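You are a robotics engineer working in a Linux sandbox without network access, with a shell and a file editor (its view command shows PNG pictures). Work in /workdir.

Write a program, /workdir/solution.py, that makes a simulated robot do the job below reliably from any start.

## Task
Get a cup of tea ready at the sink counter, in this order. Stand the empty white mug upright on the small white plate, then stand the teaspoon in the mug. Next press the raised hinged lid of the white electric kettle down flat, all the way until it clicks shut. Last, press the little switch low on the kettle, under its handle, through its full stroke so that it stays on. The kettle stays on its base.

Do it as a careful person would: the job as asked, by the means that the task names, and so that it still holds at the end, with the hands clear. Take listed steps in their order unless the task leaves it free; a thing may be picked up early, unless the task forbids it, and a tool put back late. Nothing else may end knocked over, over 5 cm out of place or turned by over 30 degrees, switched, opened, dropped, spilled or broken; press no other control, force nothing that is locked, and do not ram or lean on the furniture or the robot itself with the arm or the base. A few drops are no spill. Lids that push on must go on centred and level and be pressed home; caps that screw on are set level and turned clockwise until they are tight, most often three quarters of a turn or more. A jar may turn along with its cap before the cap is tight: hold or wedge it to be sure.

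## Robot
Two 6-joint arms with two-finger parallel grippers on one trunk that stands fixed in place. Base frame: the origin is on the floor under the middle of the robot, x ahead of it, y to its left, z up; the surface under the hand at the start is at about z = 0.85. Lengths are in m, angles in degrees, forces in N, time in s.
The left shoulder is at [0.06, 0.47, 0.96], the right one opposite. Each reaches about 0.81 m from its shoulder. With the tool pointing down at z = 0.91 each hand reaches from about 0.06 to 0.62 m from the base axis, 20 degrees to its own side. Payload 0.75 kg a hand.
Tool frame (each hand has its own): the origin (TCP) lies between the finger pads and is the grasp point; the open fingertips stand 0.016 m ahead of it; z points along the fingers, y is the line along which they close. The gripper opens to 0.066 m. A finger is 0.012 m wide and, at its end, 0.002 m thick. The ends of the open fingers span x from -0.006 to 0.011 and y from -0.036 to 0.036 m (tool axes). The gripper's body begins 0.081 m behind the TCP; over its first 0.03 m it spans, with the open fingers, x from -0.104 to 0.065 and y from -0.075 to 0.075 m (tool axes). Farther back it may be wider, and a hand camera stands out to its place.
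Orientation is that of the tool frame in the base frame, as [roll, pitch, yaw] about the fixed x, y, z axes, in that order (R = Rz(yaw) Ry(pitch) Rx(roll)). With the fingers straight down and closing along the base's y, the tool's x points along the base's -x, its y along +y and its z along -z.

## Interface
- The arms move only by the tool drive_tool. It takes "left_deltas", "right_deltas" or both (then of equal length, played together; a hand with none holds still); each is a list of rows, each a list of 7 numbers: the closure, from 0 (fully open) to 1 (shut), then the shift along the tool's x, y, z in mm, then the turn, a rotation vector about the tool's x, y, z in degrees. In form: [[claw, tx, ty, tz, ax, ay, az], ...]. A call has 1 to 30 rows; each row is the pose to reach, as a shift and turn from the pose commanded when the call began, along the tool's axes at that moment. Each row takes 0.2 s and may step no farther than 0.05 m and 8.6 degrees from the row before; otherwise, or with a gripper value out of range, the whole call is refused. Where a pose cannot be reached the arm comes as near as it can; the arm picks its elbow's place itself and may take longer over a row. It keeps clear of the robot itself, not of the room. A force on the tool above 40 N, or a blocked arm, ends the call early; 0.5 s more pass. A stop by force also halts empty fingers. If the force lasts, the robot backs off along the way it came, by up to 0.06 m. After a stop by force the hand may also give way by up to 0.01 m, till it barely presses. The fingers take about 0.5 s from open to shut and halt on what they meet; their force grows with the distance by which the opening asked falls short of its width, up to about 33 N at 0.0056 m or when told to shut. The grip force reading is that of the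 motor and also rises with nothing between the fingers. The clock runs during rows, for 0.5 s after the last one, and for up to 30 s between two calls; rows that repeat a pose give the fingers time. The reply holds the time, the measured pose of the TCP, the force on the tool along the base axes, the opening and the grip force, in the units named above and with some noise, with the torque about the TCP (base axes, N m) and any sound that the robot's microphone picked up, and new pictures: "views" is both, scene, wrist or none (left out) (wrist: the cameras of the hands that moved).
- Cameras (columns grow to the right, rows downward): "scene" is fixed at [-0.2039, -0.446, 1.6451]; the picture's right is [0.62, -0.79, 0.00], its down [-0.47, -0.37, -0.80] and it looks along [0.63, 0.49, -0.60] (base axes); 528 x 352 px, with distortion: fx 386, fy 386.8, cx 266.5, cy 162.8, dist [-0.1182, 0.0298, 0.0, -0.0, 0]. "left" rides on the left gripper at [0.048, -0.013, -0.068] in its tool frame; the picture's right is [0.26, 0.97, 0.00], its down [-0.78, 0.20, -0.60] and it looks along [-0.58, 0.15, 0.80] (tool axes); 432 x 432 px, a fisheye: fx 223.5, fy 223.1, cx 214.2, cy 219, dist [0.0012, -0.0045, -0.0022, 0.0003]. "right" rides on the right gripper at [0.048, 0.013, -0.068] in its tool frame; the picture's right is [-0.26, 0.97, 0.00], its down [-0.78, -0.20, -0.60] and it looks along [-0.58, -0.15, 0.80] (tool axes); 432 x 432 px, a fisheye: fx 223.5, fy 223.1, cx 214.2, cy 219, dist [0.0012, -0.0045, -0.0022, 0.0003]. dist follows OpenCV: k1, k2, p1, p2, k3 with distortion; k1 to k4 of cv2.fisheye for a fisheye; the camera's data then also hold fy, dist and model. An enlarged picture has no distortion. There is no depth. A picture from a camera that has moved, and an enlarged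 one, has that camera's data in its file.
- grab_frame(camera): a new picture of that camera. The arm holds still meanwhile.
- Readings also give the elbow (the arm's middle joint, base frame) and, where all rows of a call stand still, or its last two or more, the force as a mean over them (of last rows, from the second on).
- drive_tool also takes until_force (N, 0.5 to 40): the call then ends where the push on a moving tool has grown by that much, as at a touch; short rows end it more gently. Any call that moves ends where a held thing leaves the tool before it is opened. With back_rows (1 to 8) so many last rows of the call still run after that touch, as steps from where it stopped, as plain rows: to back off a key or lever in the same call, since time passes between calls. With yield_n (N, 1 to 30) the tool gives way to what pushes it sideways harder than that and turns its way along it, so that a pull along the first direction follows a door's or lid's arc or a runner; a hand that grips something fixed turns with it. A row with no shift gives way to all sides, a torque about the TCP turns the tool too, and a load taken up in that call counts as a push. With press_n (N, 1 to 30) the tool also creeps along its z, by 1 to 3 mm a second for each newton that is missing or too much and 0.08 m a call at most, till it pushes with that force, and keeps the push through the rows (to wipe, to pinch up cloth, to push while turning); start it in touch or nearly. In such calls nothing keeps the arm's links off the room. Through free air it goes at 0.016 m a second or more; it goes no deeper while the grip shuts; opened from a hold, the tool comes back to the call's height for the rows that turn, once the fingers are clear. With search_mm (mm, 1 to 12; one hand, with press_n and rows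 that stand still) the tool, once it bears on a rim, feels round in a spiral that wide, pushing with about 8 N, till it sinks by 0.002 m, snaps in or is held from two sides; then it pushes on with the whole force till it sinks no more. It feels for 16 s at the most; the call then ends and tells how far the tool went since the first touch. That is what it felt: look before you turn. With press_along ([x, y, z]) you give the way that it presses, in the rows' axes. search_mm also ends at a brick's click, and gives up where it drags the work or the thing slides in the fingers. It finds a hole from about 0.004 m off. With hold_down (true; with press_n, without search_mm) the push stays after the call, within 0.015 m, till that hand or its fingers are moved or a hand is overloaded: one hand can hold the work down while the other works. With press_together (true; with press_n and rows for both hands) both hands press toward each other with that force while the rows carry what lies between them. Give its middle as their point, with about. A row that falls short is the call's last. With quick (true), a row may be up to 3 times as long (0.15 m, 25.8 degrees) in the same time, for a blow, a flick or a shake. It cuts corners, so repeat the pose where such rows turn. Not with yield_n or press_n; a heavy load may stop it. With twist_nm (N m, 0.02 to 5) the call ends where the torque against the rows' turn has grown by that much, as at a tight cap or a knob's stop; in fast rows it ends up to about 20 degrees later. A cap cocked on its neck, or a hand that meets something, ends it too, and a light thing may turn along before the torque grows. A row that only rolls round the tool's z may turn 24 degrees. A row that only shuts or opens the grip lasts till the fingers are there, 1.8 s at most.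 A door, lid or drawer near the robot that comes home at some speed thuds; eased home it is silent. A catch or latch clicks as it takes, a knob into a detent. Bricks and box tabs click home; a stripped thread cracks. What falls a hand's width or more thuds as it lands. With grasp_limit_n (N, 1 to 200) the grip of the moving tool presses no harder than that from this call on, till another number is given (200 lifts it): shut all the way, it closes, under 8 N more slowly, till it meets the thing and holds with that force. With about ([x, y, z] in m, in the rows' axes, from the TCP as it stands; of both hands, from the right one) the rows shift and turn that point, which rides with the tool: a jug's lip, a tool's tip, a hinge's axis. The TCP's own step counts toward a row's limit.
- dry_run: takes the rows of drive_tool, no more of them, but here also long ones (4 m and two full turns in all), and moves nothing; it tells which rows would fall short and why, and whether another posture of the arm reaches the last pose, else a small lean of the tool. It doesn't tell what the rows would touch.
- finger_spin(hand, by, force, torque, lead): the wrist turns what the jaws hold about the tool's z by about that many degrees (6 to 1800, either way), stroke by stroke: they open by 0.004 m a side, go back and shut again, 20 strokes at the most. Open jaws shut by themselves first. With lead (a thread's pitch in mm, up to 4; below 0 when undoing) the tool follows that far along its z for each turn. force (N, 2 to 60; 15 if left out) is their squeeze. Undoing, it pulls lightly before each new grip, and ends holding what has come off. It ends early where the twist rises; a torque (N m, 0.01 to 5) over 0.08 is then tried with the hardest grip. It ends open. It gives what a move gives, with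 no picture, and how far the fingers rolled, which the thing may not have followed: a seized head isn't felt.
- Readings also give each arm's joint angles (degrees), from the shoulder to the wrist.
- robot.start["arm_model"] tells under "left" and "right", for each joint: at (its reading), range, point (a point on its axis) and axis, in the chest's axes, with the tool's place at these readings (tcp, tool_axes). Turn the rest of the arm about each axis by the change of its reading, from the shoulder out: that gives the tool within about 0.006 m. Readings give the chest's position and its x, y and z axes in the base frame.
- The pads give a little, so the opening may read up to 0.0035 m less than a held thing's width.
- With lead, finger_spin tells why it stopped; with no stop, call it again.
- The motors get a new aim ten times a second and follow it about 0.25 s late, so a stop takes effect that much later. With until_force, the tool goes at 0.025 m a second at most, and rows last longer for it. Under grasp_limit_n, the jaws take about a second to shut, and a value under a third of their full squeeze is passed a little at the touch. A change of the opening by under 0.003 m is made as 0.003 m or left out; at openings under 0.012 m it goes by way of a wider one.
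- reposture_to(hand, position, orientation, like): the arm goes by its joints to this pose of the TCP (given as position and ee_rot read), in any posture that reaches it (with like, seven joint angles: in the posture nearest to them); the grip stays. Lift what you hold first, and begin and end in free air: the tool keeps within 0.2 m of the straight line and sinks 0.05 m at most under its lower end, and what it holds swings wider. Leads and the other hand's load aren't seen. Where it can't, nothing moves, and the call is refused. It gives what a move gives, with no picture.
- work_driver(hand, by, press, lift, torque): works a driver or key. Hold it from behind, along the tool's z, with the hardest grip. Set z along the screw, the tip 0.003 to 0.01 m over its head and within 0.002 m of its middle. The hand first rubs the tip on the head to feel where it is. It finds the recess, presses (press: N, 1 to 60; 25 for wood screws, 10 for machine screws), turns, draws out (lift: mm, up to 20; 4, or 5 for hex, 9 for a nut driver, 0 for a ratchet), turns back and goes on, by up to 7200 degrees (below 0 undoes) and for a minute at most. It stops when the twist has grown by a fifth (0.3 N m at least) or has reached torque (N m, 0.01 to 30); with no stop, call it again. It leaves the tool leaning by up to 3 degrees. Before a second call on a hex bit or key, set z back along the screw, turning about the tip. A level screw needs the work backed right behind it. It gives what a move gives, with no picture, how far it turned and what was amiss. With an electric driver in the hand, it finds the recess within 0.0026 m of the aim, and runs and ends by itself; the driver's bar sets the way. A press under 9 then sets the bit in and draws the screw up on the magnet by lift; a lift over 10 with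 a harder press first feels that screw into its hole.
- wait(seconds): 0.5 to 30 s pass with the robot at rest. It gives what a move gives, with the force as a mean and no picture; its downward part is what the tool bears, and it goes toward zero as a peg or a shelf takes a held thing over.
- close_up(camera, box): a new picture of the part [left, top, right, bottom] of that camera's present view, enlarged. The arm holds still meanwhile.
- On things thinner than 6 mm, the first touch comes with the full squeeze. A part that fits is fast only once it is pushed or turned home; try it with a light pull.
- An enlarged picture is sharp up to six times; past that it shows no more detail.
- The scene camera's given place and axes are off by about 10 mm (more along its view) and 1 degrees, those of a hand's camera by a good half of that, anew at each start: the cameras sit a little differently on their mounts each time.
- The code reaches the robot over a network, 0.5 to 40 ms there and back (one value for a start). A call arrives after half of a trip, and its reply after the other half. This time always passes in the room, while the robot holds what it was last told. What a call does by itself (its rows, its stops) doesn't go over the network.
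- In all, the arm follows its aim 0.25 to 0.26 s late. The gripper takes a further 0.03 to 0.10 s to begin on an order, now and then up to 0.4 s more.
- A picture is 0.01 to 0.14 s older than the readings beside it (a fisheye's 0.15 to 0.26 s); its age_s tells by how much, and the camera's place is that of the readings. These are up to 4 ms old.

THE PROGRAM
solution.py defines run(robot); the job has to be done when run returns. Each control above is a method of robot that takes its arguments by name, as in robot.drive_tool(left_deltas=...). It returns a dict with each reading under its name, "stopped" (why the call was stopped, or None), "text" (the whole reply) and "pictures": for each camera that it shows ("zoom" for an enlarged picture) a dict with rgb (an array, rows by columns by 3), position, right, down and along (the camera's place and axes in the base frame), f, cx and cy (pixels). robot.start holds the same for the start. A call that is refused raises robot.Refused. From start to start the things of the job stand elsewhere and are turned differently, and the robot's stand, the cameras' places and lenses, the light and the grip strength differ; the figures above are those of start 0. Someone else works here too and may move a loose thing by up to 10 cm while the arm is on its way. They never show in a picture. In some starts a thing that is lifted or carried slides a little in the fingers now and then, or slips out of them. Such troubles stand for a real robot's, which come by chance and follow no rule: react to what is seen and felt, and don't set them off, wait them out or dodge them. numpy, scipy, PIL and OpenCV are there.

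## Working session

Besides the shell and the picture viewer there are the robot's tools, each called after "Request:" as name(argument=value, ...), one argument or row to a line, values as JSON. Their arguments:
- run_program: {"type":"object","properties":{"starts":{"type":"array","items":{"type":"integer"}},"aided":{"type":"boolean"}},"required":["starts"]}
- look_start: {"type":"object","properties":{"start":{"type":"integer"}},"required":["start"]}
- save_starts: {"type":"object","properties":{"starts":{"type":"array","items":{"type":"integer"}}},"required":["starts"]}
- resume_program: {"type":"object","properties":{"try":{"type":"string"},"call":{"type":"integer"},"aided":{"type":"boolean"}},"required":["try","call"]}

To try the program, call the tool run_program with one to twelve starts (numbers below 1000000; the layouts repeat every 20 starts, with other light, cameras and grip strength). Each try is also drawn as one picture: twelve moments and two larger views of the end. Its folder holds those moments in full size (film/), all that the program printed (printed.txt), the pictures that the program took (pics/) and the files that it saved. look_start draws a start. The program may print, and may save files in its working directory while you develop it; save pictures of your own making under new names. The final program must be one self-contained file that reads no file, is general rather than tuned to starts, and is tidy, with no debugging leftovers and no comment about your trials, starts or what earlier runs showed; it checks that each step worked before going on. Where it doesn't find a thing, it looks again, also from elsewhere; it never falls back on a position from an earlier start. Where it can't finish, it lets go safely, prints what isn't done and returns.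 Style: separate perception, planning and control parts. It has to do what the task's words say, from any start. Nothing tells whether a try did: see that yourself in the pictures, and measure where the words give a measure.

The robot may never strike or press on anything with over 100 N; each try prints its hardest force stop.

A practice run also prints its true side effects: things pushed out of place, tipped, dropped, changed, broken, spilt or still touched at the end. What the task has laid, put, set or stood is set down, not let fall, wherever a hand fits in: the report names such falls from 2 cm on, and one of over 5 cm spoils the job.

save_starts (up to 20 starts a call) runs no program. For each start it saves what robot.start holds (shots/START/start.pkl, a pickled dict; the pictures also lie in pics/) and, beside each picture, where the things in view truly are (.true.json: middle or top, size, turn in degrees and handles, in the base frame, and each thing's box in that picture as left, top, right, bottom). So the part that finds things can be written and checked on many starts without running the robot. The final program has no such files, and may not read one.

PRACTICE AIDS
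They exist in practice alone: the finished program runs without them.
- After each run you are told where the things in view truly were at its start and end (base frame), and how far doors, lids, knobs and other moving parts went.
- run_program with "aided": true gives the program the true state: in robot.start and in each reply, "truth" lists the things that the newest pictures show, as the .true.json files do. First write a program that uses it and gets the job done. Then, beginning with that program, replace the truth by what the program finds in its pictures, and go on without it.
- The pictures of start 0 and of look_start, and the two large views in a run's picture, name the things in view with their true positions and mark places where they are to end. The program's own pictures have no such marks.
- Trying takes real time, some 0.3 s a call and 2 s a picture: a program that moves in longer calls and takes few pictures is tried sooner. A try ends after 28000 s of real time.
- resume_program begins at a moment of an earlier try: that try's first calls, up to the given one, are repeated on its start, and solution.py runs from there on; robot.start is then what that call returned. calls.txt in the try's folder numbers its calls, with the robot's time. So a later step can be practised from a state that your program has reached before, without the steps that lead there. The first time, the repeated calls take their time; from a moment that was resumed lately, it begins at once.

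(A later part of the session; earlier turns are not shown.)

```bash
cd /workdir && cat src/a_head.py src/b_view.py src/c_map.py
```

```text
"""Tea at the sink counter: mug on plate, teaspoon in mug, kettle lid shut, kettle on.

The fixed camera maps the counter and finds the things on it. The arms read their own pose
only roughly, so each hand is located by matching the speckle in its camera's picture to
that map. Lengths are in m and angles in degrees. The parts are: geometry, perception,
planning, control and the job itself.
"""
from dataclasses import dataclass, replace
from itertools import chain, product

import cv2
import numpy as np
from scipy import ndimage
from scipy.optimize import least_squares, minimize
from scipy.spatial.transform import Rotation

# ======================================================================================
# Geometry
# ======================================================================================

UP = np.array([0.0, 0.0, 1.0])
COUNTER_Z = 0.85


def unit(v):
    v = np.asarray(v, float)
    return v / np.linalg.norm(v, axis=-1, keepdims=True)


def turn(rotvec):
    """Rotation matrix of a rotation vector."""
    return Rotation.from_rotvec(np.asarray(rotvec, float), degrees=True).as_matrix()


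def turn_of(matrix):
    """Rotation vector of a rotation matrix."""
    return Rotation.from_matrix(matrix).as_rotvec(degrees=True)


def level(heading):
    """Level unit vector(s) with this heading."""
    a = np.radians(heading)
    return np.stack([np.cos(a), np.sin(a), np.zeros_like(a)], axis=-1)


def heading_of(v):
    return float(np.degrees(np.arctan2(v[1], v[0])))


def angle_between(a, b):
    return float(np.degrees(np.arccos(np.clip(unit(a) @ unit(b), -1, 1))))


def wrap(angle):
    return (angle + 180.0) % 360.0 - 180.0


def level_distance(a, b):
    return np.linalg.norm((np.asarray(a) - b)[..., :2], axis=-1)


@dataclass(frozen=True)
class Pose:
    """A place p and axes R (as columns)."""
    p: np.ndarray
    R: np.ndarray

    def __matmul__(self, other):
        return Pose(self.apply(other.p), self.R @ other.R)

    def apply(self, points):
        return np.asarray(points, float) @ self.R.T + self.p

    def inverse(self):
        return Pose(-self.R.T @ self.p, self.R.T)

    def shifted(self, shift):
        return Pose(self.p + shift, self.R)

    def nudged(self, step):
        """Shifted by step[:3] and turned on the spot by step[3:], in the outer axes."""
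        return Pose(self.p + step[:3], turn(step[3:]) @ self.R)

    def slid(self, x, y, swing):
        return self.nudged(np.array([x, y, 0, 0, 0, swing]))

    def step_to(self, other):
        return np.r_[other.p - self.p, turn_of(other.R @ self.R.T)]

    def towards(self, other, share):
        return self.nudged(share * self.step_to(other))


def is_near(a, b, distance, angle):
    step = a.step_to(b)
    return np.linalg.norm(step[:3]) < distance and np.linalg.norm(step[3:]) < angle


# ======================================================================================
# Perception: pictures
# ======================================================================================

FISHEYE_FIELD = 60.0


@dataclass(frozen=True)
class View:
    """A picture, its lens, the camera's pose (x right, y down, z along the view) and a mask
    of the part that the hand's own fingers hide."""
    rgb: np.ndarray
    pose: Pose
    focal: np.ndarray
    centre: np.ndarray
    model: str
    dist: np.ndarray
    hidden: np.ndarray = None

    @staticmethod
    def of(picture):
        axes = np.column_stack([picture["right"], picture["down"], picture["along"]])
        pose = Pose(np.array(picture["position"], float), Rotation.from_matrix(axes).as_matrix())
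        return View(np.asarray(picture["rgb"], np.float32), pose,
                    np.array([picture["f"], picture.get("fy", picture["f"])]),
                    np.array([picture["cx"], picture["cy"]]), picture.get("model", "plain"),
                    np.asarray(picture.get("dist", np.zeros(4)), float))

    @property
    def size(self):
        return np.array(self.rgb.shape[1::-1])

    @property
    def grey(self):
        return self.rgb.mean(axis=2)

    def at(self, pose):
        return replace(self, pose=pose)

    def _stretch(self, r):
        k = self.dist
        if self.model == "fisheye":
            return 1 + k[0] * r**2 + k[1] * r**4 + k[2] * r**6 + k[3] * r**8
        r = np.minimum(r, 1.5)
        return 1 + k[0] * r**2 + k[1] * r**4

    def project(self, points):
        """Pixels (column, row) of points."""
        q = (np.asarray(points) - self.pose.p) @ self.pose.R
        off = np.maximum(np.hypot(q[..., 0], q[..., 1]), 1e-9)
        if self.model == "fisheye":
            r = np.minimum(np.arctan2(off, q[..., 2]), 1.6)
        else:
            r = off / np.maximum(q[..., 2], 1e-6)
        return self.centre + self.focal * q[..., :2] * (r * self._stretch(r) / off)[..., None]

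    def rays(self, pixels):
        q = (np.asarray(pixels) - self.centre) / self.focal
        seen = np.maximum(np.linalg.norm(q, axis=-1), 1e-9)
        r = seen
        for _ in range(8):
            r = seen / self._stretch(r)
        off = r if self.model == "fisheye" else np.arctan(r)
        local = np.concatenate([q * (np.sin(off) / seen)[..., None], np.cos(off)[..., None]], -1)
        return local @ self.pose.R.T

    def on_level(self, pixels, z=COUNTER_Z):
        """Where the rays of these pixels meet the level plane at height z."""
        rays = self.rays(pixels)
        return self.pose.p + rays * ((z - self.pose.p[2]) / rays[..., 2])[..., None]

    def shows(self, pixels, margin=2):
        inside = ((pixels >= margin) & (pixels <= self.size - 1 - margin)).all(axis=-1)
        if self.model == "fisheye":
            off = np.linalg.norm((pixels - self.centre) / self.focal, axis=-1)
            inside &= off < np.radians(FISHEYE_FIELD)
        if self.hidden is not None:
            inside &= sample(self.hidden, pixels) < 0.5
        return inside

    def pixel_size(self, point):
        return float(np.linalg.norm(point - self.pose.p) / self.focal[0])


def sample(image, pixels):
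    """Interpolated values of an image at an array of (column, row) places."""
    pixels = np.asarray(pixels, np.float32)
    flat = pixels.reshape(-1, 2)
    grid = np.zeros((-(-len(flat) // 1024) * 1024, 2), np.float32)
    grid[:len(flat)] = flat
    values = cv2.remap(image, grid.reshape(-1, 1024, 2), None, cv2.INTER_LINEAR,
                       borderMode=cv2.BORDER_REPLICATE)
    return values.reshape(len(grid), -1)[:len(flat)].reshape(pixels.shape[:-1] + image.shape[2:])


def blur(image, sigma):
    return cv2.GaussianBlur(np.asarray(image, np.float32), (0, 0), sigma)


def masked_blur(image, mask, sigma):
    return blur(image * mask, sigma) / np.maximum(blur(mask, sigma), 1e-3)


def damped(misfits):
    """Misfits, made so that a least-squares fit pays little heed to the large ones."""
    return np.sign(misfits) * np.sqrt(np.log1p(misfits**2))


def peak_offset(before, at, after):
    """Offset of the top of the parabola through three neighbouring values."""
    return np.clip(0.5 * (before - after) / np.minimum(before - 2 * at + after, -1e-9), -1, 1)


@dataclass(frozen=True)
class Grid:
    """A level raster; rows run along x and columns along y."""
    low: tuple
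    high: tuple
    cell: float

    @staticmethod
    def around(place, reach, cell=0.001):
        return Grid(place[:2] - reach, place[:2] + reach + cell / 2, cell)

    def points(self, z=COUNTER_Z):
        x, y = (np.arange(a, b, self.cell) for a, b in zip(self.low, self.high))
        return np.stack(np.broadcast_arrays(x[:, None], y[None, :], z), axis=-1)

    def place(self, index, z=COUNTER_Z):
        xy = np.asarray(self.low) + self.cell * np.asarray(index, float)
        return np.concatenate([xy, np.full(xy.shape[:-1] + (1,), z)], axis=-1)


def rectify(views, points):
    """The colours that the views show at these points, and the mask of those shown."""
    total = np.zeros(points.shape, np.float32)
    weights = np.zeros(points.shape[:-1], np.float32)
    for view in views:
        pixels = view.project(points)
        inset = np.minimum(pixels, view.size - pixels).min(axis=-1)
        weight = view.shows(pixels) * np.clip(inset, 1, 30).astype(np.float32)
        total += weight[..., None] * sample(view.rgb, pixels)
        weights += weight
    return total / np.maximum(weights, 1e-6)[..., None], weights > 0


@dataclass(frozen=True)
class Outline:
    """Points on a thing's edges, each with the edge's direction and a step into the thing."""
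    points: np.ndarray
    along: np.ndarray
    inward: np.ndarray

    @staticmethod
    def line(start, end, inward, count):
        share = (np.arange(count)[:, None] + 0.5) / count
        along = np.subtract(end, start)
        return Outline(start + share * along, np.tile(unit(along), (count, 1)),
                       np.tile(unit(inward), (count, 1)))

    @staticmethod
    def circle(radius, height=0.0, count=96):
        out = level(np.arange(count) * 360.0 / count)
        return Outline(radius * out + height * UP, np.cross(UP, out), -out)

    @staticmethod
    def tube(path, radius, eye, count):
        """Both edges, seen from eye, of a tube along a path of (x, z) places."""
        path = np.insert(np.asarray(path, float), 1, 0.0, axis=1)
        length = np.r_[0, np.cumsum(np.linalg.norm(np.diff(path, axis=0), axis=1))]
        at = np.linspace(0, length[-1], count)
        middle = np.column_stack([np.interp(at, length, column) for column in path.T])
        along = unit(np.gradient(middle, axis=0))
        out = unit(np.cross(along, middle - eye))
        return Outline.join([Outline(middle + s * radius * out, along, -s * out) for s in (1, -1)])

    @staticmethod
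    def join(parts):
        return Outline(*(np.vstack([getattr(part, name) for part in parts])
                         for name in ("points", "along", "inward")))

    def only(self, keep):
        return Outline(self.points[keep], self.along[keep], self.inward[keep])

    def placed(self, pose):
        return Outline(pose.apply(self.points), self.along @ pose.R.T, self.inward @ pose.R.T)

    def in_view(self, view):
        """The points' pixels and the edges' normals there, which point out of the thing."""
        pixels = view.project(self.points)
        tangent = unit(view.project(self.points + 1e-4 * self.along) - pixels + 1e-12)
        normal = np.stack([-tangent[:, 1], tangent[:, 0]], axis=1)
        into = ((view.project(self.points + 1e-4 * self.inward) - pixels) * normal).sum(axis=1)
        return pixels, normal * np.where(into > 0, -1, 1)[:, None]


def profiles(image, pixels, normals, reach):
    """Offsets along the normals, and the image's change over 2 px there, evened out sideways."""
    offsets = np.arange(-reach - 1, reach + 1.01, 0.25)
    across = pixels[:, None] + offsets[:, None] * normals[:, None]
    along = normals[:, None, ::-1] * [1, -1]
    profile = np.mean([sample(image, across + k * along) for k in (-3, -1.5, 0, 1.5, 3)], axis=0)
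    return offsets[4:-4], profile[:, 8:] - profile[:, :-8]


def strongest(strength, offsets, pixels, normals):
    best = strength.argmax(axis=1)
    inner = (best > 0) & (best < len(offsets) - 1)
    return pixels + offsets[best, None] * normals, strength.max(axis=1) * inner


def steepest_rise(image, pixels, normals, reach):
    """Where a grey image rises most steeply along each normal, and by how much."""
    offsets, change = profiles(image, pixels, normals, reach)
    return strongest(change, offsets, pixels, normals)


def strongest_change(colours, pixels, normals, reach):
    """Where the colour changes most along each normal, and by how much."""
    offsets, change = profiles(colours, pixels, normals, reach)
    return strongest(np.linalg.norm(change, axis=-1), offsets, pixels, normals)


def contrast(image, view, outline, gap):
    """How much higher the image is just inside than just outside each point of an outline."""
    pixels, normals = outline.in_view(view)
    step = normals * max(1.0, gap / view.pixel_size(outline.points[0]))
    change = sample(image, pixels - step) - sample(image, pixels + step)
    change[~view.shows(pixels)] = 0
    return change


def edge_evidence(colours, view, outline, gap):
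    """How many of an outline's points lie on a steady change of colour."""
    if len(outline.points) == 0:
        return 0.0
    change = ndimage.uniform_filter1d(contrast(colours, view, outline, gap), 7, axis=0)
    return float(np.minimum(np.linalg.norm(change, axis=1) / 0.45, 1).sum())


def fit_on_counter(views, edges_from, guess, reach):
    """Slides and swings a thing until its edges, as edges_from(eye) gives them, lie on those
    in the views. Gives its pose and the share of the edges in view that agree."""
    colours = [blur(np.log(view.rgb + 15), 0.6) for view in views]
    step = np.zeros(3)

    def measure(image, view, width):
        pose = guess.slid(*step)
        outline = edges_from(pose.inverse().apply(view.pose.p))
        pixels, normals = outline.placed(pose).in_view(view)
        size = view.pixel_size(pose.apply(outline.points.mean(axis=0)))
        edges, change = strongest_change(image, pixels, normals, max(2.0, width / size))
        seen = view.shows(pixels) & (change > 0.12)
        return view, outline.points[seen], edges[seen], normals[seen] * size, view.shows(pixels)

    def misfit(x):
        off = [((view.project(guess.slid(*x).apply(points)) - edges) * normals).sum(axis=1)
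               for view, points, edges, normals, _ in found]
        return np.r_[damped(np.concatenate(off) / 0.0008), x / [0.02, 0.02, 15.0]]

    for width in reach * np.array([1.0, 1.0, 0.7, 0.5]):
        found = [measure(image, view, width) for image, view in zip(colours, views)]
        step = least_squares(misfit, step, x_scale=[0.001, 0.001, 1], ftol=1e-4).x
    agree = (np.abs(misfit(step)[:-3]) < damped(2.0)).sum()
    shown = [part[-1] for part in found]
    return guess.slid(*step), agree / max(np.concatenate(shown).sum(), 0.6 * len(shown[0]))


def overlaps_body(points, eye, radii, heights):
    """Whether the line of sight to each point meets an upright round body at the origin."""
    z = np.linspace(heights[0], heights[-1], 24)
    axis = z[:, None] * UP - eye
    sight = unit(points - eye)
    rise = np.where(np.abs(sight[:, 2:]) < 0.05, 0.05, sight[:, 2:])
    cut = eye + sight[:, None] * (axis[:, 2] / rise)[..., None]
    radius = np.interp(z, heights, radii)
    through = np.linalg.norm(cut[..., :2], axis=-1) < radius
    nearest = eye + sight * (-(sight[:, :2] @ eye[:2]) / (sight[:, :2]**2).sum(axis=1))[:, None]
    beside = np.hypot(*nearest[:, :2].T) < np.interp(nearest[:, 2], heights, radii, 0, 0)
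    return through.any(axis=1) | beside


# ======================================================================================
# Perception: the counter's map, and a camera's pose on it
# ======================================================================================

MAP_GRID = Grid((0.24, -0.56), (0.72, 0.40), 0.00125)
MAP_MIDDLE = np.array([0.45, -0.05, COUNTER_Z])
PATCH = 28


def speckle(colours, shown):
    """The fine pattern of a rectified picture, evened out in contrast."""
    mask = shown.astype(np.float32)
    grey = np.log(colours.mean(axis=2) + 20)
    fine = masked_blur(grey, mask, 0.8) - masked_blur(grey, mask, 3.5)
    return mask * fine / np.sqrt(masked_blur(fine**2, mask, 7.0) + 0.015**2)


@dataclass(frozen=True)
class Sighting:
    """A hand camera's view, put right, with its pixels that were matched to map points."""
    view: View
    pixels: np.ndarray
    points: np.ndarray


class CounterMap:
    """The counter from above, made of the fixed camera's close-ups."""

    def __init__(self, tiles):
        self.tiles = tiles
        self.points = MAP_GRID.points()
        self.pattern = speckle(*rectify(tiles, self.points))

    def _matches(self, view, search, stride):
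        colours, shown = rectify([view], self.points)
        away = np.linalg.norm(self.points - view.pose.p, axis=-1)
        shown &= away**2 / max(view.pose.p[2] - COUNTER_Z, 0.01) / view.focal[0] < 0.0035
        pattern = speckle(colours, shown)
        whole = cv2.erode(shown.astype(np.uint8), np.ones((PATCH, PATCH)), anchor=(0, 0),
                          borderValue=0)
        reach = int(search / MAP_GRID.cell)
        found = []
        for i, j in stride * np.argwhere(whole[::stride, ::stride]):
            top, left = max(i - reach, 0), max(j - reach, 0)
            window = self.pattern[top:i + PATCH + reach, left:j + PATCH + reach]
            score = cv2.matchTemplate(window, pattern[i:i + PATCH, j:j + PATCH],
                                      cv2.TM_CCOEFF_NORMED)
            a, b = np.unravel_index(score.argmax(), score.shape)
            if score[a, b] > 0.35 and 0 < a < score.shape[0] - 1 and 0 < b < score.shape[1] - 1:
                found.append([i, j, top + a + peak_offset(*score[a - 1:a + 2, b]),
                              left + b + peak_offset(*score[a, b - 1:b + 2])])
        found = np.reshape(found, (-1, 4)) + (PATCH - 1) / 2
        return MAP_GRID.place(found[:, :2]), MAP_GRID.place(found[:, 2:])

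    def locate(self, view):
        """The Sighting of a view whose pose is roughly known, or None."""
        guess = view.pose
        for search, stride, tolerance in ((0.075, 14, 0.004), (0.012, 14, 0.002),
                                          (0.005, 10, 0.001)):
            seen, mapped = self._matches(view, search, stride)
            if len(seen) < 10:
                return None
            _, agree = cv2.findHomography(1000 * seen[:, :2], 1000 * mapped[:, :2], cv2.RANSAC,
                                          1000 * tolerance, maxIters=5000)
            if agree is None or agree.sum() < 10:
                return None
            agree = agree.ravel() > 0
            pixels, points = view.project(seen[agree]), mapped[agree]

            def misfit(step):
                moved = view.at(guess.nudged(step))
                return np.r_[(moved.project(points) - pixels).ravel() / 0.7,
                             step[:3] / 0.01, step[3:] / 3.0]

            step = least_squares(misfit, guess.step_to(view.pose), loss="soft_l1",
                                 x_scale=[0.003] * 3 + [1.0] * 3).x
            view = view.at(guess.nudged(step))
        plausible = np.linalg.norm(step[:3]) < 0.08 and np.linalg.norm(step[3:]) < 15
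        return Sighting(view, pixels, points) if plausible and len(points) >= 45 else None


def level_scene(scene_pose, given_pose, sightings, read_poses):
    """The fixed camera's pose that agrees best with the hands' sightings.

    scene_pose is the pose that the map was made with, given_pose the one the robot tells,
    and read_poses are the hand cameras' poses as the arms read them.
    """
    picks = [np.linspace(0, len(s.points) - 1, 80).astype(int) for s in sightings]
    local = [(s.points[k] - scene_pose.p) @ scene_pose.R for s, k in zip(sightings, picks)]

    def misfit(x):
        steps = x.reshape(-1, 6)
        scene = given_pose.nudged(steps[0])
        out = [steps[0, :3] / 0.010, steps[0, 3:] / 0.8]
        for sighting, pick, rays, read, step in zip(sightings, picks, local, read_poses, steps[1:]):
            rays = rays @ scene.R.T
            points = scene.p + rays * ((COUNTER_Z - scene.p[2]) / rays[:, 2:])
            pose = read.nudged(step)
            fingers = [0.0, 0.0, 0.085]
            out += [(sighting.view.at(pose).project(points) - sighting.pixels[pick]).ravel() / 0.3,
                    (pose.apply(fingers) - read.apply(fingers)) / 0.007, step[3:] / 4.0]
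        return np.concatenate(out)

    start = [given_pose.step_to(scene_pose)]
    start += [read.step_to(s.view.pose) for s, read in zip(sightings, read_poses)]
    best = least_squares(misfit, np.concatenate(start), loss="soft_l1", x_scale="jac").x
    return given_pose.nudged(best[:6])
```

```bash
cd /workdir && cat src/d_fingers.py src/e_things.py src/f_kettle.py src/g_spoon.py src/k_scene.py
```

```text
# ======================================================================================
# Perception: the fingers in the hand's own camera
# ======================================================================================

FULL_OPENING = 0.066
FINGERTIP = np.array([0.0057, 0.0, 0.016])


def finger_edges(opening, side):
    """Corners (back inner, front inner, front outer) of a fingertip and its edges' runs."""
    y = side * opening / 2
    corners = np.array([[0.0008, y, 0.016], [0.0106, y, 0.016], [0.0106, y + side * 0.0022, 0.016]])
    runs = np.array([[-0.358, side * 0.098, -1], [0.204, side * 0.098, -1], [0.204, side * 0.42, -1]])
    return corners, runs


def finger_outline(opening):
    parts = []
    for side in (1, -1):
        (back, front, outer), runs = finger_edges(opening, side)
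        parts += [Outline.line(back, back + 0.045 * runs[0], [1, side, 0], 24),
                  Outline.line(outer, outer + 0.025 * runs[2], [-1, 0, 0], 18),
                  Outline.line(back, front, [0, 0.4 * side, -1], 5)]
    return Outline.join(parts)


def finger_mask(view, mount, opening, grow=5):
    """1 where the fingers cover the picture of a camera with this pose on the tool."""
    mask = np.zeros(view.rgb.shape[:2], np.uint8)
    share = np.linspace(0, 1, 12)[:, None, None]
    for side in (1, -1):
        corners, runs = finger_edges(opening, side)
        wedge = corners + share * runs * [[0.085], [0.06], [0.06]]
        knuckle = [(x, side * (opening / 2 + y), z) for y in (0.006, 0.016, 0.026) for x, z in
                   ((0.020, -0.040), (0.027, -0.043), (0.033, -0.052), (0.03, -0.07), (-0.03, -0.07))]
        for part in (wedge, knuckle):
            pixels = view.at(mount).project(np.reshape(part, (-1, 3))).round().astype(np.int32)
            cv2.fillConvexPoly(mask, cv2.convexHull(pixels), 1)
    return cv2.dilate(mask, np.ones((2 * grow + 1, 2 * grow + 1))).astype(np.float32)


def calibrate_mount(views, opening, given):
    """The hand camera's true pose on the tool, from the fingers' outline in views with
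    differing backgrounds, or None."""
    outline = finger_outline(opening)
    grey = np.mean([view.grey for view in views], axis=0)
    view = views[0].at(given)
    _, normals = outline.in_view(view)
    span = np.arange(-0.0165, 0.0166, 0.0015)
    shifts = np.stack(np.meshgrid(span, span, 1.5 * span), axis=-1).reshape(-1, 3)
    pixels = view.project(outline.points - shifts[:, None])
    soft = blur(np.log(grey + 15), 1.2)
    contrast = sample(soft, pixels + 2.5 * normals) - sample(soft, pixels - 2.5 * normals)
    score = np.clip(contrast, -0.5, 0.5).mean(axis=1) - 100 * (shifts**2).sum(axis=1)
    step = np.r_[shifts[score.argmax()], 0, 0, 0]
    for reach in (5, 3, 2, 2):
        pixels, normals = outline.in_view(view.at(given.nudged(step)))
        edges, rise = steepest_rise(blur(grey, 0.7), pixels, normals, reach)

        def misfit(x):
            off = ((view.at(given.nudged(x)).project(outline.points) - edges) * normals).sum(axis=1)
            return np.r_[off[rise > 3] / 0.4, x[:3] / 0.006, x[3:] / 0.35]

        fit = least_squares(misfit, step, loss="cauchy", x_scale=[0.001] * 3 + [0.3] * 3)
        step = fit.x
    close = (np.abs(fit.fun[:-6]) < 2).sum()
    return given.nudged(step) if close > 0.75 * len(pixels) else None


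# ======================================================================================
# Perception: mug and plate, by the edge between their white enamel and their dark rim
# ======================================================================================

MUG_RADIUS, MUG_HEIGHT, MUG_FLOOR = 0.039, 0.078, 0.006
MUG_HANDLE = [(0.044, 0.066), (0.058, 0.066), (0.069, 0.058), (0.072, 0.044), (0.069, 0.031),
              (0.057, 0.023), (0.044, 0.021)]
PLATE_RADIUS, PLATE_HEIGHT, PLATE_FLOOR = 0.080, 0.020, 0.006


@dataclass(frozen=True)
class Rim:
    """The circle where a thing's white ends, and its height above the thing's foot."""
    radius: float
    height: float


MUG_RIM = Rim(0.0391, 0.0775)
PLATE_RIM = Rim(0.0785, 0.0180)


def search_rim(views, rim, grid, foot_z):
    """The pose of the upright rim that shows most clearly on the grid."""
    z = foot_z + rim.height
    colours, shown = rectify(views, grid.points(z))
    shown = cv2.erode(shown.astype(np.uint8), np.ones((7, 7)))
    dx, dy = np.gradient(blur(np.log(colours[..., :2].mean(axis=2) + 15), 0.0008 / grid.cell))
    edge = np.hypot(dx, dy)
    gain = shown * np.minimum(edge / (80 * grid.cell), 1) / np.maximum(edge, 1e-6)
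    radius = rim.radius / grid.cell
    half = int(radius + 5)
    i, j = np.mgrid[-half:half + 1, -half:half + 1]
    r = np.maximum(np.hypot(i, j), 1e-6)
    ring = np.exp(-0.5 * ((r - radius) * grid.cell / 0.0008)**2)
    ring /= ring.sum()
    score = -sum(cv2.filter2D(d * gain, -1, (ring * k / r).astype(np.float32),
                              borderType=cv2.BORDER_CONSTANT) for d, k in ((dx, i), (dy, j)))
    return Pose(grid.place(np.unravel_index(score.argmax(), score.shape), z), np.eye(3))


def fit_rim(view, rim, guess, slack, reach=0.003):
    """The rim's pose in one view, and the share of its part in view that agrees.

    slack tells how far (x, y, z in m, then tilt in degrees) it may well lie off the guess.
    """
    outline = Outline.circle(rim.radius)
    grey = blur(view.rgb[..., :2].mean(axis=2), 0.6)
    scale = np.r_[slack, slack[3]]
    size = view.pixel_size(guess.p)
    step = np.zeros(5)

    def pose_at(x):
        return guess.nudged(np.r_[x, 0])

    for width in (reach, reach / 2, reach / 3):
        pixels, normals = outline.placed(pose_at(step)).in_view(view)
        edges, drop = steepest_rise(-grey, pixels, normals, max(2.0, width / size))
        usable = view.shows(edges, 3) & (drop > 0.25 * (sample(grey, edges) + 15))

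        def misfit(x):
            off = ((view.project(pose_at(x).apply(outline.points)) - edges) * normals).sum(axis=1)
            return np.r_[damped(off[usable] * size / 0.0004), x / scale]

        step = least_squares(misfit, step, x_scale=[0.001] * 3 + [1] * 2).x
    close = np.abs(misfit(step)[:-5]) < damped(max(3.0, 0.7 * size / 0.0004))
    return pose_at(step), close.sum() / max(view.shows(pixels, 3).sum(), 0.5 * len(pixels))


def refind_rim(view, rim, guess):
    """The pose of a rim that may have shifted and tipped from the guess, or None."""
    slack = [0.01, 0.01, 0.01, 12.0]
    pose, share = fit_rim(view, rim, guess, slack, 0.004)
    if share < 0.85:
        starts = [guess.nudged(np.array([x, y, z, 0, 0, 0])) for x, y, z in
                  product((-0.008, 0, 0.008), (-0.008, 0, 0.008), (0, -0.012))]
        pose, share = max((fit_rim(view, rim, start, slack, 0.006) for start in starts),
                          key=lambda fit: fit[1])
    return pose if share > 0.6 else None


def fit_standing_rim(view, rim, guess):
    """Where an upright rim at the guess's height stands, and the share of it that was seen."""
    sight = guess.p - view.pose.p
    pose, share = fit_rim(view, rim, guess, [0.008, 0.008, 0.008, 1.0])
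    middle = view.on_level(view.project(pose.p), guess.p[2])
    fits = np.linalg.norm(middle - pose.p) < 0.004 + 0.03 * np.linalg.norm(sight)
    return middle, share * (fits and angle_between(pose.R[:, 2], UP) < 8)


def find_rim(views, rim, grid, foot_z=COUNTER_Z, least=0.7):
    """Where the foot of the upright thing with this rim stands, or None."""
    guess = search_rim(views, rim, grid, foot_z)
    middle, share = max((fit_standing_rim(view, rim, guess) for view in views),
                        key=lambda fit: fit[1])
    return middle - rim.height * UP if share >= least else None


def handle_evidence(view, place):
    """How clearly the handle of a mug at this place shows at each heading, in steps of 5."""
    colour = np.log(view.rgb + 15)
    cream = blur(1.5 * colour[..., :2].mean(axis=2) - colour[..., 2], 0.7)
    evidence = []
    for heading in range(0, 360, 5):
        foot = Pose(place, turn(heading * UP))
        eye = foot.inverse().apply(view.pose.p)
        edges = Outline.tube(MUG_HANDLE, 0.0055, eye, 16)
        free = ~overlaps_body(edges.points, eye, [0.043, 0.043], [0.0, MUG_HEIGHT])
        free &= view.shows(view.project(foot.apply(edges.points)))
        gain = contrast(cream, view, edges.placed(foot), 0.003)
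        evidence.append((free * np.clip(gain / 0.15, -1, 1)).sum() / max(free.sum(), 14))
    return np.array(evidence)


@dataclass(frozen=True)
class Mug:
    """Where the mug stands, and its handle's heading if that is known."""
    foot: np.ndarray
    handle: float = None

    @property
    def rim(self):
        return self.foot + MUG_RIM.height * UP


def find_mug(views, grid, foot_z=COUNTER_Z):
    foot = find_rim(views, MUG_RIM, grid, foot_z)
    if foot is None:
        return None
    evidence = np.max([handle_evidence(view, foot) for view in views], axis=0)
    return Mug(foot, 5.0 * evidence.argmax() if evidence.max() > 0.52 else None)


# ======================================================================================
# Perception: the kettle. Its frame stands under its middle, with x towards the handle.
# ======================================================================================

KETTLE_HEIGHTS = [0.024, 0.060, 0.110, 0.160, 0.210]
KETTLE_RADII = [0.0760, 0.0760, 0.0715, 0.0660, 0.0570]
KETTLE_BASE_RADIUS = 0.0845
KETTLE_MOUTH = Rim(0.0526, 0.214)
KETTLE_HANDLE = [(0.070, 0.195), (0.090, 0.196), (0.108, 0.182), (0.120, 0.156), (0.116, 0.119),
                 (0.110, 0.083), (0.099, 0.070), (0.086, 0.065)]
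LID_HINGE = np.array([0.0592, 0.0, 0.215])
LID_OPEN = 82.0
SWITCH_HINGE = np.array([0.0653, 0.0, 0.039])
SWITCH_STROKE = 14.0


def lid_frame(kettle, angle):
    """The lid's frame: on its hinge, and as the kettle's when it is shut."""
    return kettle @ Pose(LID_HINGE, turn([0, angle, 0]))


def switch_frame(kettle, angle):
    return kettle @ Pose(SWITCH_HINGE, turn([0, angle, 0]))


def kettle_body_edges(eye):
    """The flanks and the near halves of the base and the mouth, seen from eye."""
    z = np.linspace(0.035, 0.20, 24)
    radius = np.interp(z, KETTLE_HEIGHTS, KETTLE_RADII)
    slope = np.gradient(radius, z)
    spread = np.degrees(np.arccos(np.clip(
        (radius + slope * (eye[2] - z)) / np.hypot(eye[0], eye[1]), -1, 1)))
    parts = []
    for side in (1, -1):
        out = level(heading_of(eye) + side * spread)
        parts.append(Outline(radius[:, None] * out + z[:, None] * UP,
                             slope[:, None] * out + UP, -out))
    out = level(heading_of(eye) + np.linspace(-75, 75, 24))
    for radius, z in ((KETTLE_BASE_RADIUS, 0.002), (KETTLE_MOUTH.radius, KETTLE_MOUTH.height)):
        parts.append(Outline(radius * out + z * UP, np.cross(UP, out), -out))
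    return Outline.join(parts)


def switch_edges(angle):
    near, far, half = 0.0266, 0.0548, 0.013
    sides = [Outline.line(np.array([near, s * half, 0]), [far, s * half, 0], [0, -s, 0], 8)
             for s in (1, -1)]
    end = Outline.line(np.array([far, -half, 0]), [far, half, 0], [-1, 0, 0], 8)
    return Outline.join(sides + [end]).placed(Pose(SWITCH_HINGE, turn([0, angle, 0])))


def kettle_handle_edges(eye):
    """The handle and the switch, where they do not overlap the body."""
    edges = Outline.join([Outline.tube(KETTLE_HANDLE, 0.011, eye, 24), switch_edges(0.0)])
    return edges.only(~overlaps_body(edges.points, eye, np.add(KETTLE_RADII, 0.003),
                                     KETTLE_HEIGHTS))


def search_kettle(view, grid):
    """The place on the grid where a white body with a dark top shows most clearly."""
    sigma = max(0.8, 0.25 * grid.cell / view.pixel_size(MAP_MIDDLE))
    white = blur(np.log(view.rgb.min(axis=2) + 15), sigma)
    sign = np.repeat([1, 1, 1, -1], 24)

    def evidence(place):
        edges = kettle_body_edges(view.pose.p - place).placed(Pose(place, np.eye(3)))
        return np.clip(sign * contrast(white, view, edges, 0.6 * grid.cell) / 0.5,
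                       -1, 1).sum()

    return max(grid.points().reshape(-1, 3), key=evidence)


def kettle_edges(eye):
    return Outline.join([kettle_body_edges(eye), kettle_handle_edges(eye)])


def refine_kettle(views, guess):
    """The best of several fits that start turned a little from the guess, or None."""
    fits = [fit_on_counter(views, kettle_edges, guess.slid(0, 0, swing), 0.004)
            for swing in (0, -3, 3, -6, 6)]
    kettle, share = max(fits, key=lambda fit: fit[1])
    return kettle if share > 0.55 else None


def find_kettle(view, near):
    """The kettle's pose in a close view that shows it near this place, or None."""
    place = search_kettle(view, Grid.around(near, 0.036, 0.006))
    body, _ = fit_on_counter([view], kettle_body_edges, Pose(place, np.eye(3)), 0.006)
    colours = blur(np.log(view.rgb + 15), 1.0)

    def evidence(pose):
        edges = kettle_handle_edges(pose.inverse().apply(view.pose.p))
        return edge_evidence(colours, view, edges.placed(pose), 0.003)

    guess = max((Pose(body.p, turn(heading * UP)) for heading in range(0, 360, 3)), key=evidence)
    return refine_kettle([view], guess)


def lid_edges():
    """The lid's round edge, its straight front and its knob, in its own frame."""
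    disc = Outline.circle(0.0555, 0.001, 72).placed(Pose(np.array([-0.0585, 0, 0]), np.eye(3)))
    front = Outline.line(np.array([-0.090, -0.042, 0.002]), [-0.090, 0.042, 0.002], [1, 0, 0], 20)
    knob = Outline.circle(0.011, 0.021, 16).placed(Pose(np.array([-0.0715, 0, 0]), np.eye(3)))
    return Outline.join([disc.only(disc.points[:, 0] > -0.090), front, knob])


def lid_angle(view, kettle):
    """How far the lid stands open in this view."""
    colours = blur(np.log(view.rgb + 15), 0.8)
    edges = lid_edges()
    return float(max(np.arange(0, LID_OPEN + 6, 2), key=lambda angle: edge_evidence(
        colours, view, edges.placed(lid_frame(kettle, angle)), 0.0015)))


def lamp_is_lit(view, kettle):
    """Whether a bright spot shows on the dark switch."""
    u, w = np.meshgrid(np.linspace(0.031, 0.050, 20), np.linspace(-0.008, 0.008, 17))
    face = np.column_stack([u.ravel(), w.ravel(), np.full(u.size, 0.004)])
    pixels = view.project(switch_frame(kettle, SWITCH_STROKE).apply(face))
    if not view.shows(pixels).all():
        return False
    blue = sample(view.rgb, pixels)[:, 2]
    return bool(blue.max() > max(150, 2.5 * np.percentile(blue, 25)))


# ======================================================================================
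# Perception: the spoon. Its frame lies under its middle, with x towards the bowl.
# ======================================================================================

SPOON_LENGTH = 0.125
SPOON_HANDLE = ([-0.0625, 0.026], [0.0064, 0.0026])
SPOON_OVAL = (0.0445, 0.018, 0.0122)
SPOON_CELL = 0.00125


def spoon_handle_edges():
    (end, neck), (wide, narrow) = SPOON_HANDLE
    parts = [Outline.line(np.array([end, s * wide, 0.002]), [neck, s * narrow, 0.004],
                          [0, -s, 0], 28) for s in (1, -1)]
    return Outline.join(parts + [Outline.line(np.array([end, -wide, 0.002]), [end, wide, 0.002],
                                              [1, 0, 0], 4)])


def spoon_bowl_edges():
    middle, long, short = SPOON_OVAL
    out = level(np.linspace(-160, 160, 36))
    return Outline(out * [long, short, 0] + [middle, 0, 0.005],
                   unit(np.cross(UP, out) * [long, short, 0]), -out)


def spoon_edges(_eye):
    return Outline.join([spoon_handle_edges(), spoon_bowl_edges()])


def spoon_kernels(heading):
    """Kernels for a spoon with this heading: two each for the run of the handle's and of the
    bowl's edge, and averaging ones for the handle, its surroundings, the bowl and its."""
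    half = int(0.08 / SPOON_CELL)
    i, j = SPOON_CELL * np.mgrid[-half:half + 1, -half:half + 1]
    cos, sin, _ = level(heading)
    x, y = cos * i + sin * j, cos * j - sin * i
    beside = np.abs(y) - np.interp(x, *SPOON_HANDLE)
    along = (x > -0.061) & (x < 0.024)
    middle, long, short = SPOON_OVAL
    oval = np.hypot((x - middle) / long, y / short)
    edges = [(along * np.exp(-(beside / 0.001)**2), np.pi / 2),
             (np.exp(-((oval - 1) / 0.08)**2), np.arctan2(y / short**2, (x - middle) / long**2))]
    kernels = [band / band.sum() * wave(2 * (normal + np.radians(heading)))
               for band, normal in edges for wave in (np.cos, np.sin)]
    zones = [along & (beside < -0.001), along & (np.abs(beside - 0.007) < 0.0045),
             oval < 0.85, (oval > 1.2) & (oval < 1.9) & (x > 0.03)]
    return [np.float32(kernel) for kernel in kernels + [zone / zone.sum() for zone in zones]]


def spoon_cues(views, grid):
    """For each heading, maps of how well the handle's and the bowl's edges run as a spoon's
    would, and of how much smoother than the speckle round them they are."""
    colours, shown = rectify(views, grid.points(COUNTER_Z + 0.003))
    shown = cv2.erode(shown.astype(np.uint8), np.ones((5, 5))) > 0
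    colours = blur(np.log(colours + 15), 0.6)
    dx, dy = np.gradient(colours, axis=(0, 1))
    xx, yy, xy = ((a * b).mean(axis=2) for a, b in ((dx, dx), (dy, dy), (dx, dy)))
    runs = [shown * part / (xx + yy + 0.025**2) for part in (xx - yy, 2 * xy)]
    grey = colours.mean(axis=2)
    disc = cv2.getStructuringElement(cv2.MORPH_ELLIPSE, (5, 5))
    spots = np.where(shown, np.minimum(cv2.morphologyEx(grey, cv2.MORPH_BLACKHAT, disc), 0.15), 0.03)

    def under(image, kernel):
        return cv2.filter2D(np.float32(image), -1, kernel, borderType=cv2.BORDER_CONSTANT)

    for heading in range(0, 360, 4):
        kernels = spoon_kernels(heading)
        cos, sin, _ = level(heading)
        rough = np.where(shown, np.minimum(np.abs(cos * dx + sin * dy).mean(axis=2), 0.06), 0.03)
        edges = [under(runs[0], a) + under(runs[1], b) for a, b in (kernels[:2], kernels[2:4])]
        smooth = [1 - (under(image, inside) + 0.003) / (under(image, outside) + 0.003)
                  for image, (inside, outside) in ((rough, kernels[4:6]), (spots, kernels[6:]))]
        yield heading, edges + smooth


def find_jug_flank(view):
    """The y up to which the blue jug reaches in a view from its left, or None."""
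    red, _, blue = np.moveaxis(blur(view.rgb, 1.5), 2, 0)
    pixels = np.argwhere(blue > 1.35 * red + 12)[:, ::-1]
    x, y, _ = view.on_level(pixels).T
    y = y[(x > 0.25) & (x < 0.65) & (y > -0.9) & (y < -0.4)]
    return float(np.percentile(y, 99.5)) if len(y) > 300 else None


# ======================================================================================
# Perception: the fixed camera
# ======================================================================================


def box_around(place, reach, height=0.0):
    return np.array([place + [x, y, z] for x in (-reach, reach) for y in (-reach, reach)
                     for z in (0.0, height)])


class SceneCamera:
    def __init__(self, robot):
        self.robot = robot
        self.view = View.of(robot.start["pictures"]["scene"])
        self.given_pose = self.view.pose

    def picture(self):
        return View.of(self.robot.grab_frame(camera="scene")["pictures"]["scene"]).at(self.view.pose)

    def close_up(self, points):
        """An enlarged view that holds these points."""
        pixels = self.view.project(points)
        low = np.clip(pixels.min(axis=0), 0, self.view.size - 20)
        high = np.clip(pixels.max(axis=0), low + 20, self.view.size)
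        reply = self.robot.close_up(camera="scene", box=[int(v) for v in (*low, *high)])
        return View.of(reply["pictures"]["zoom"]).at(self.view.pose)

    def tiles(self):
        """Close-ups that cover the counter between them."""
        return [self.close_up(box_around(MAP_MIDDLE + [0, y, 0], 0.16)) for y in (-0.27, 0, 0.25)]

    def map_counter(self, tiles, hand_views):
        """Puts this camera's pose right by the hands' views and gives the map of the tiles."""
        for _ in range(2):
            counter = CounterMap([tile.at(self.view.pose) for tile in tiles])
            pairs = [(counter.locate(view), view.pose) for view in hand_views]
            pairs = [pair for pair in pairs if pair[0] is not None]
            if pairs:
                self.view = self.view.at(level_scene(self.view.pose, self.given_pose, *zip(*pairs)))
        return CounterMap([tile.at(self.view.pose) for tile in tiles])
```

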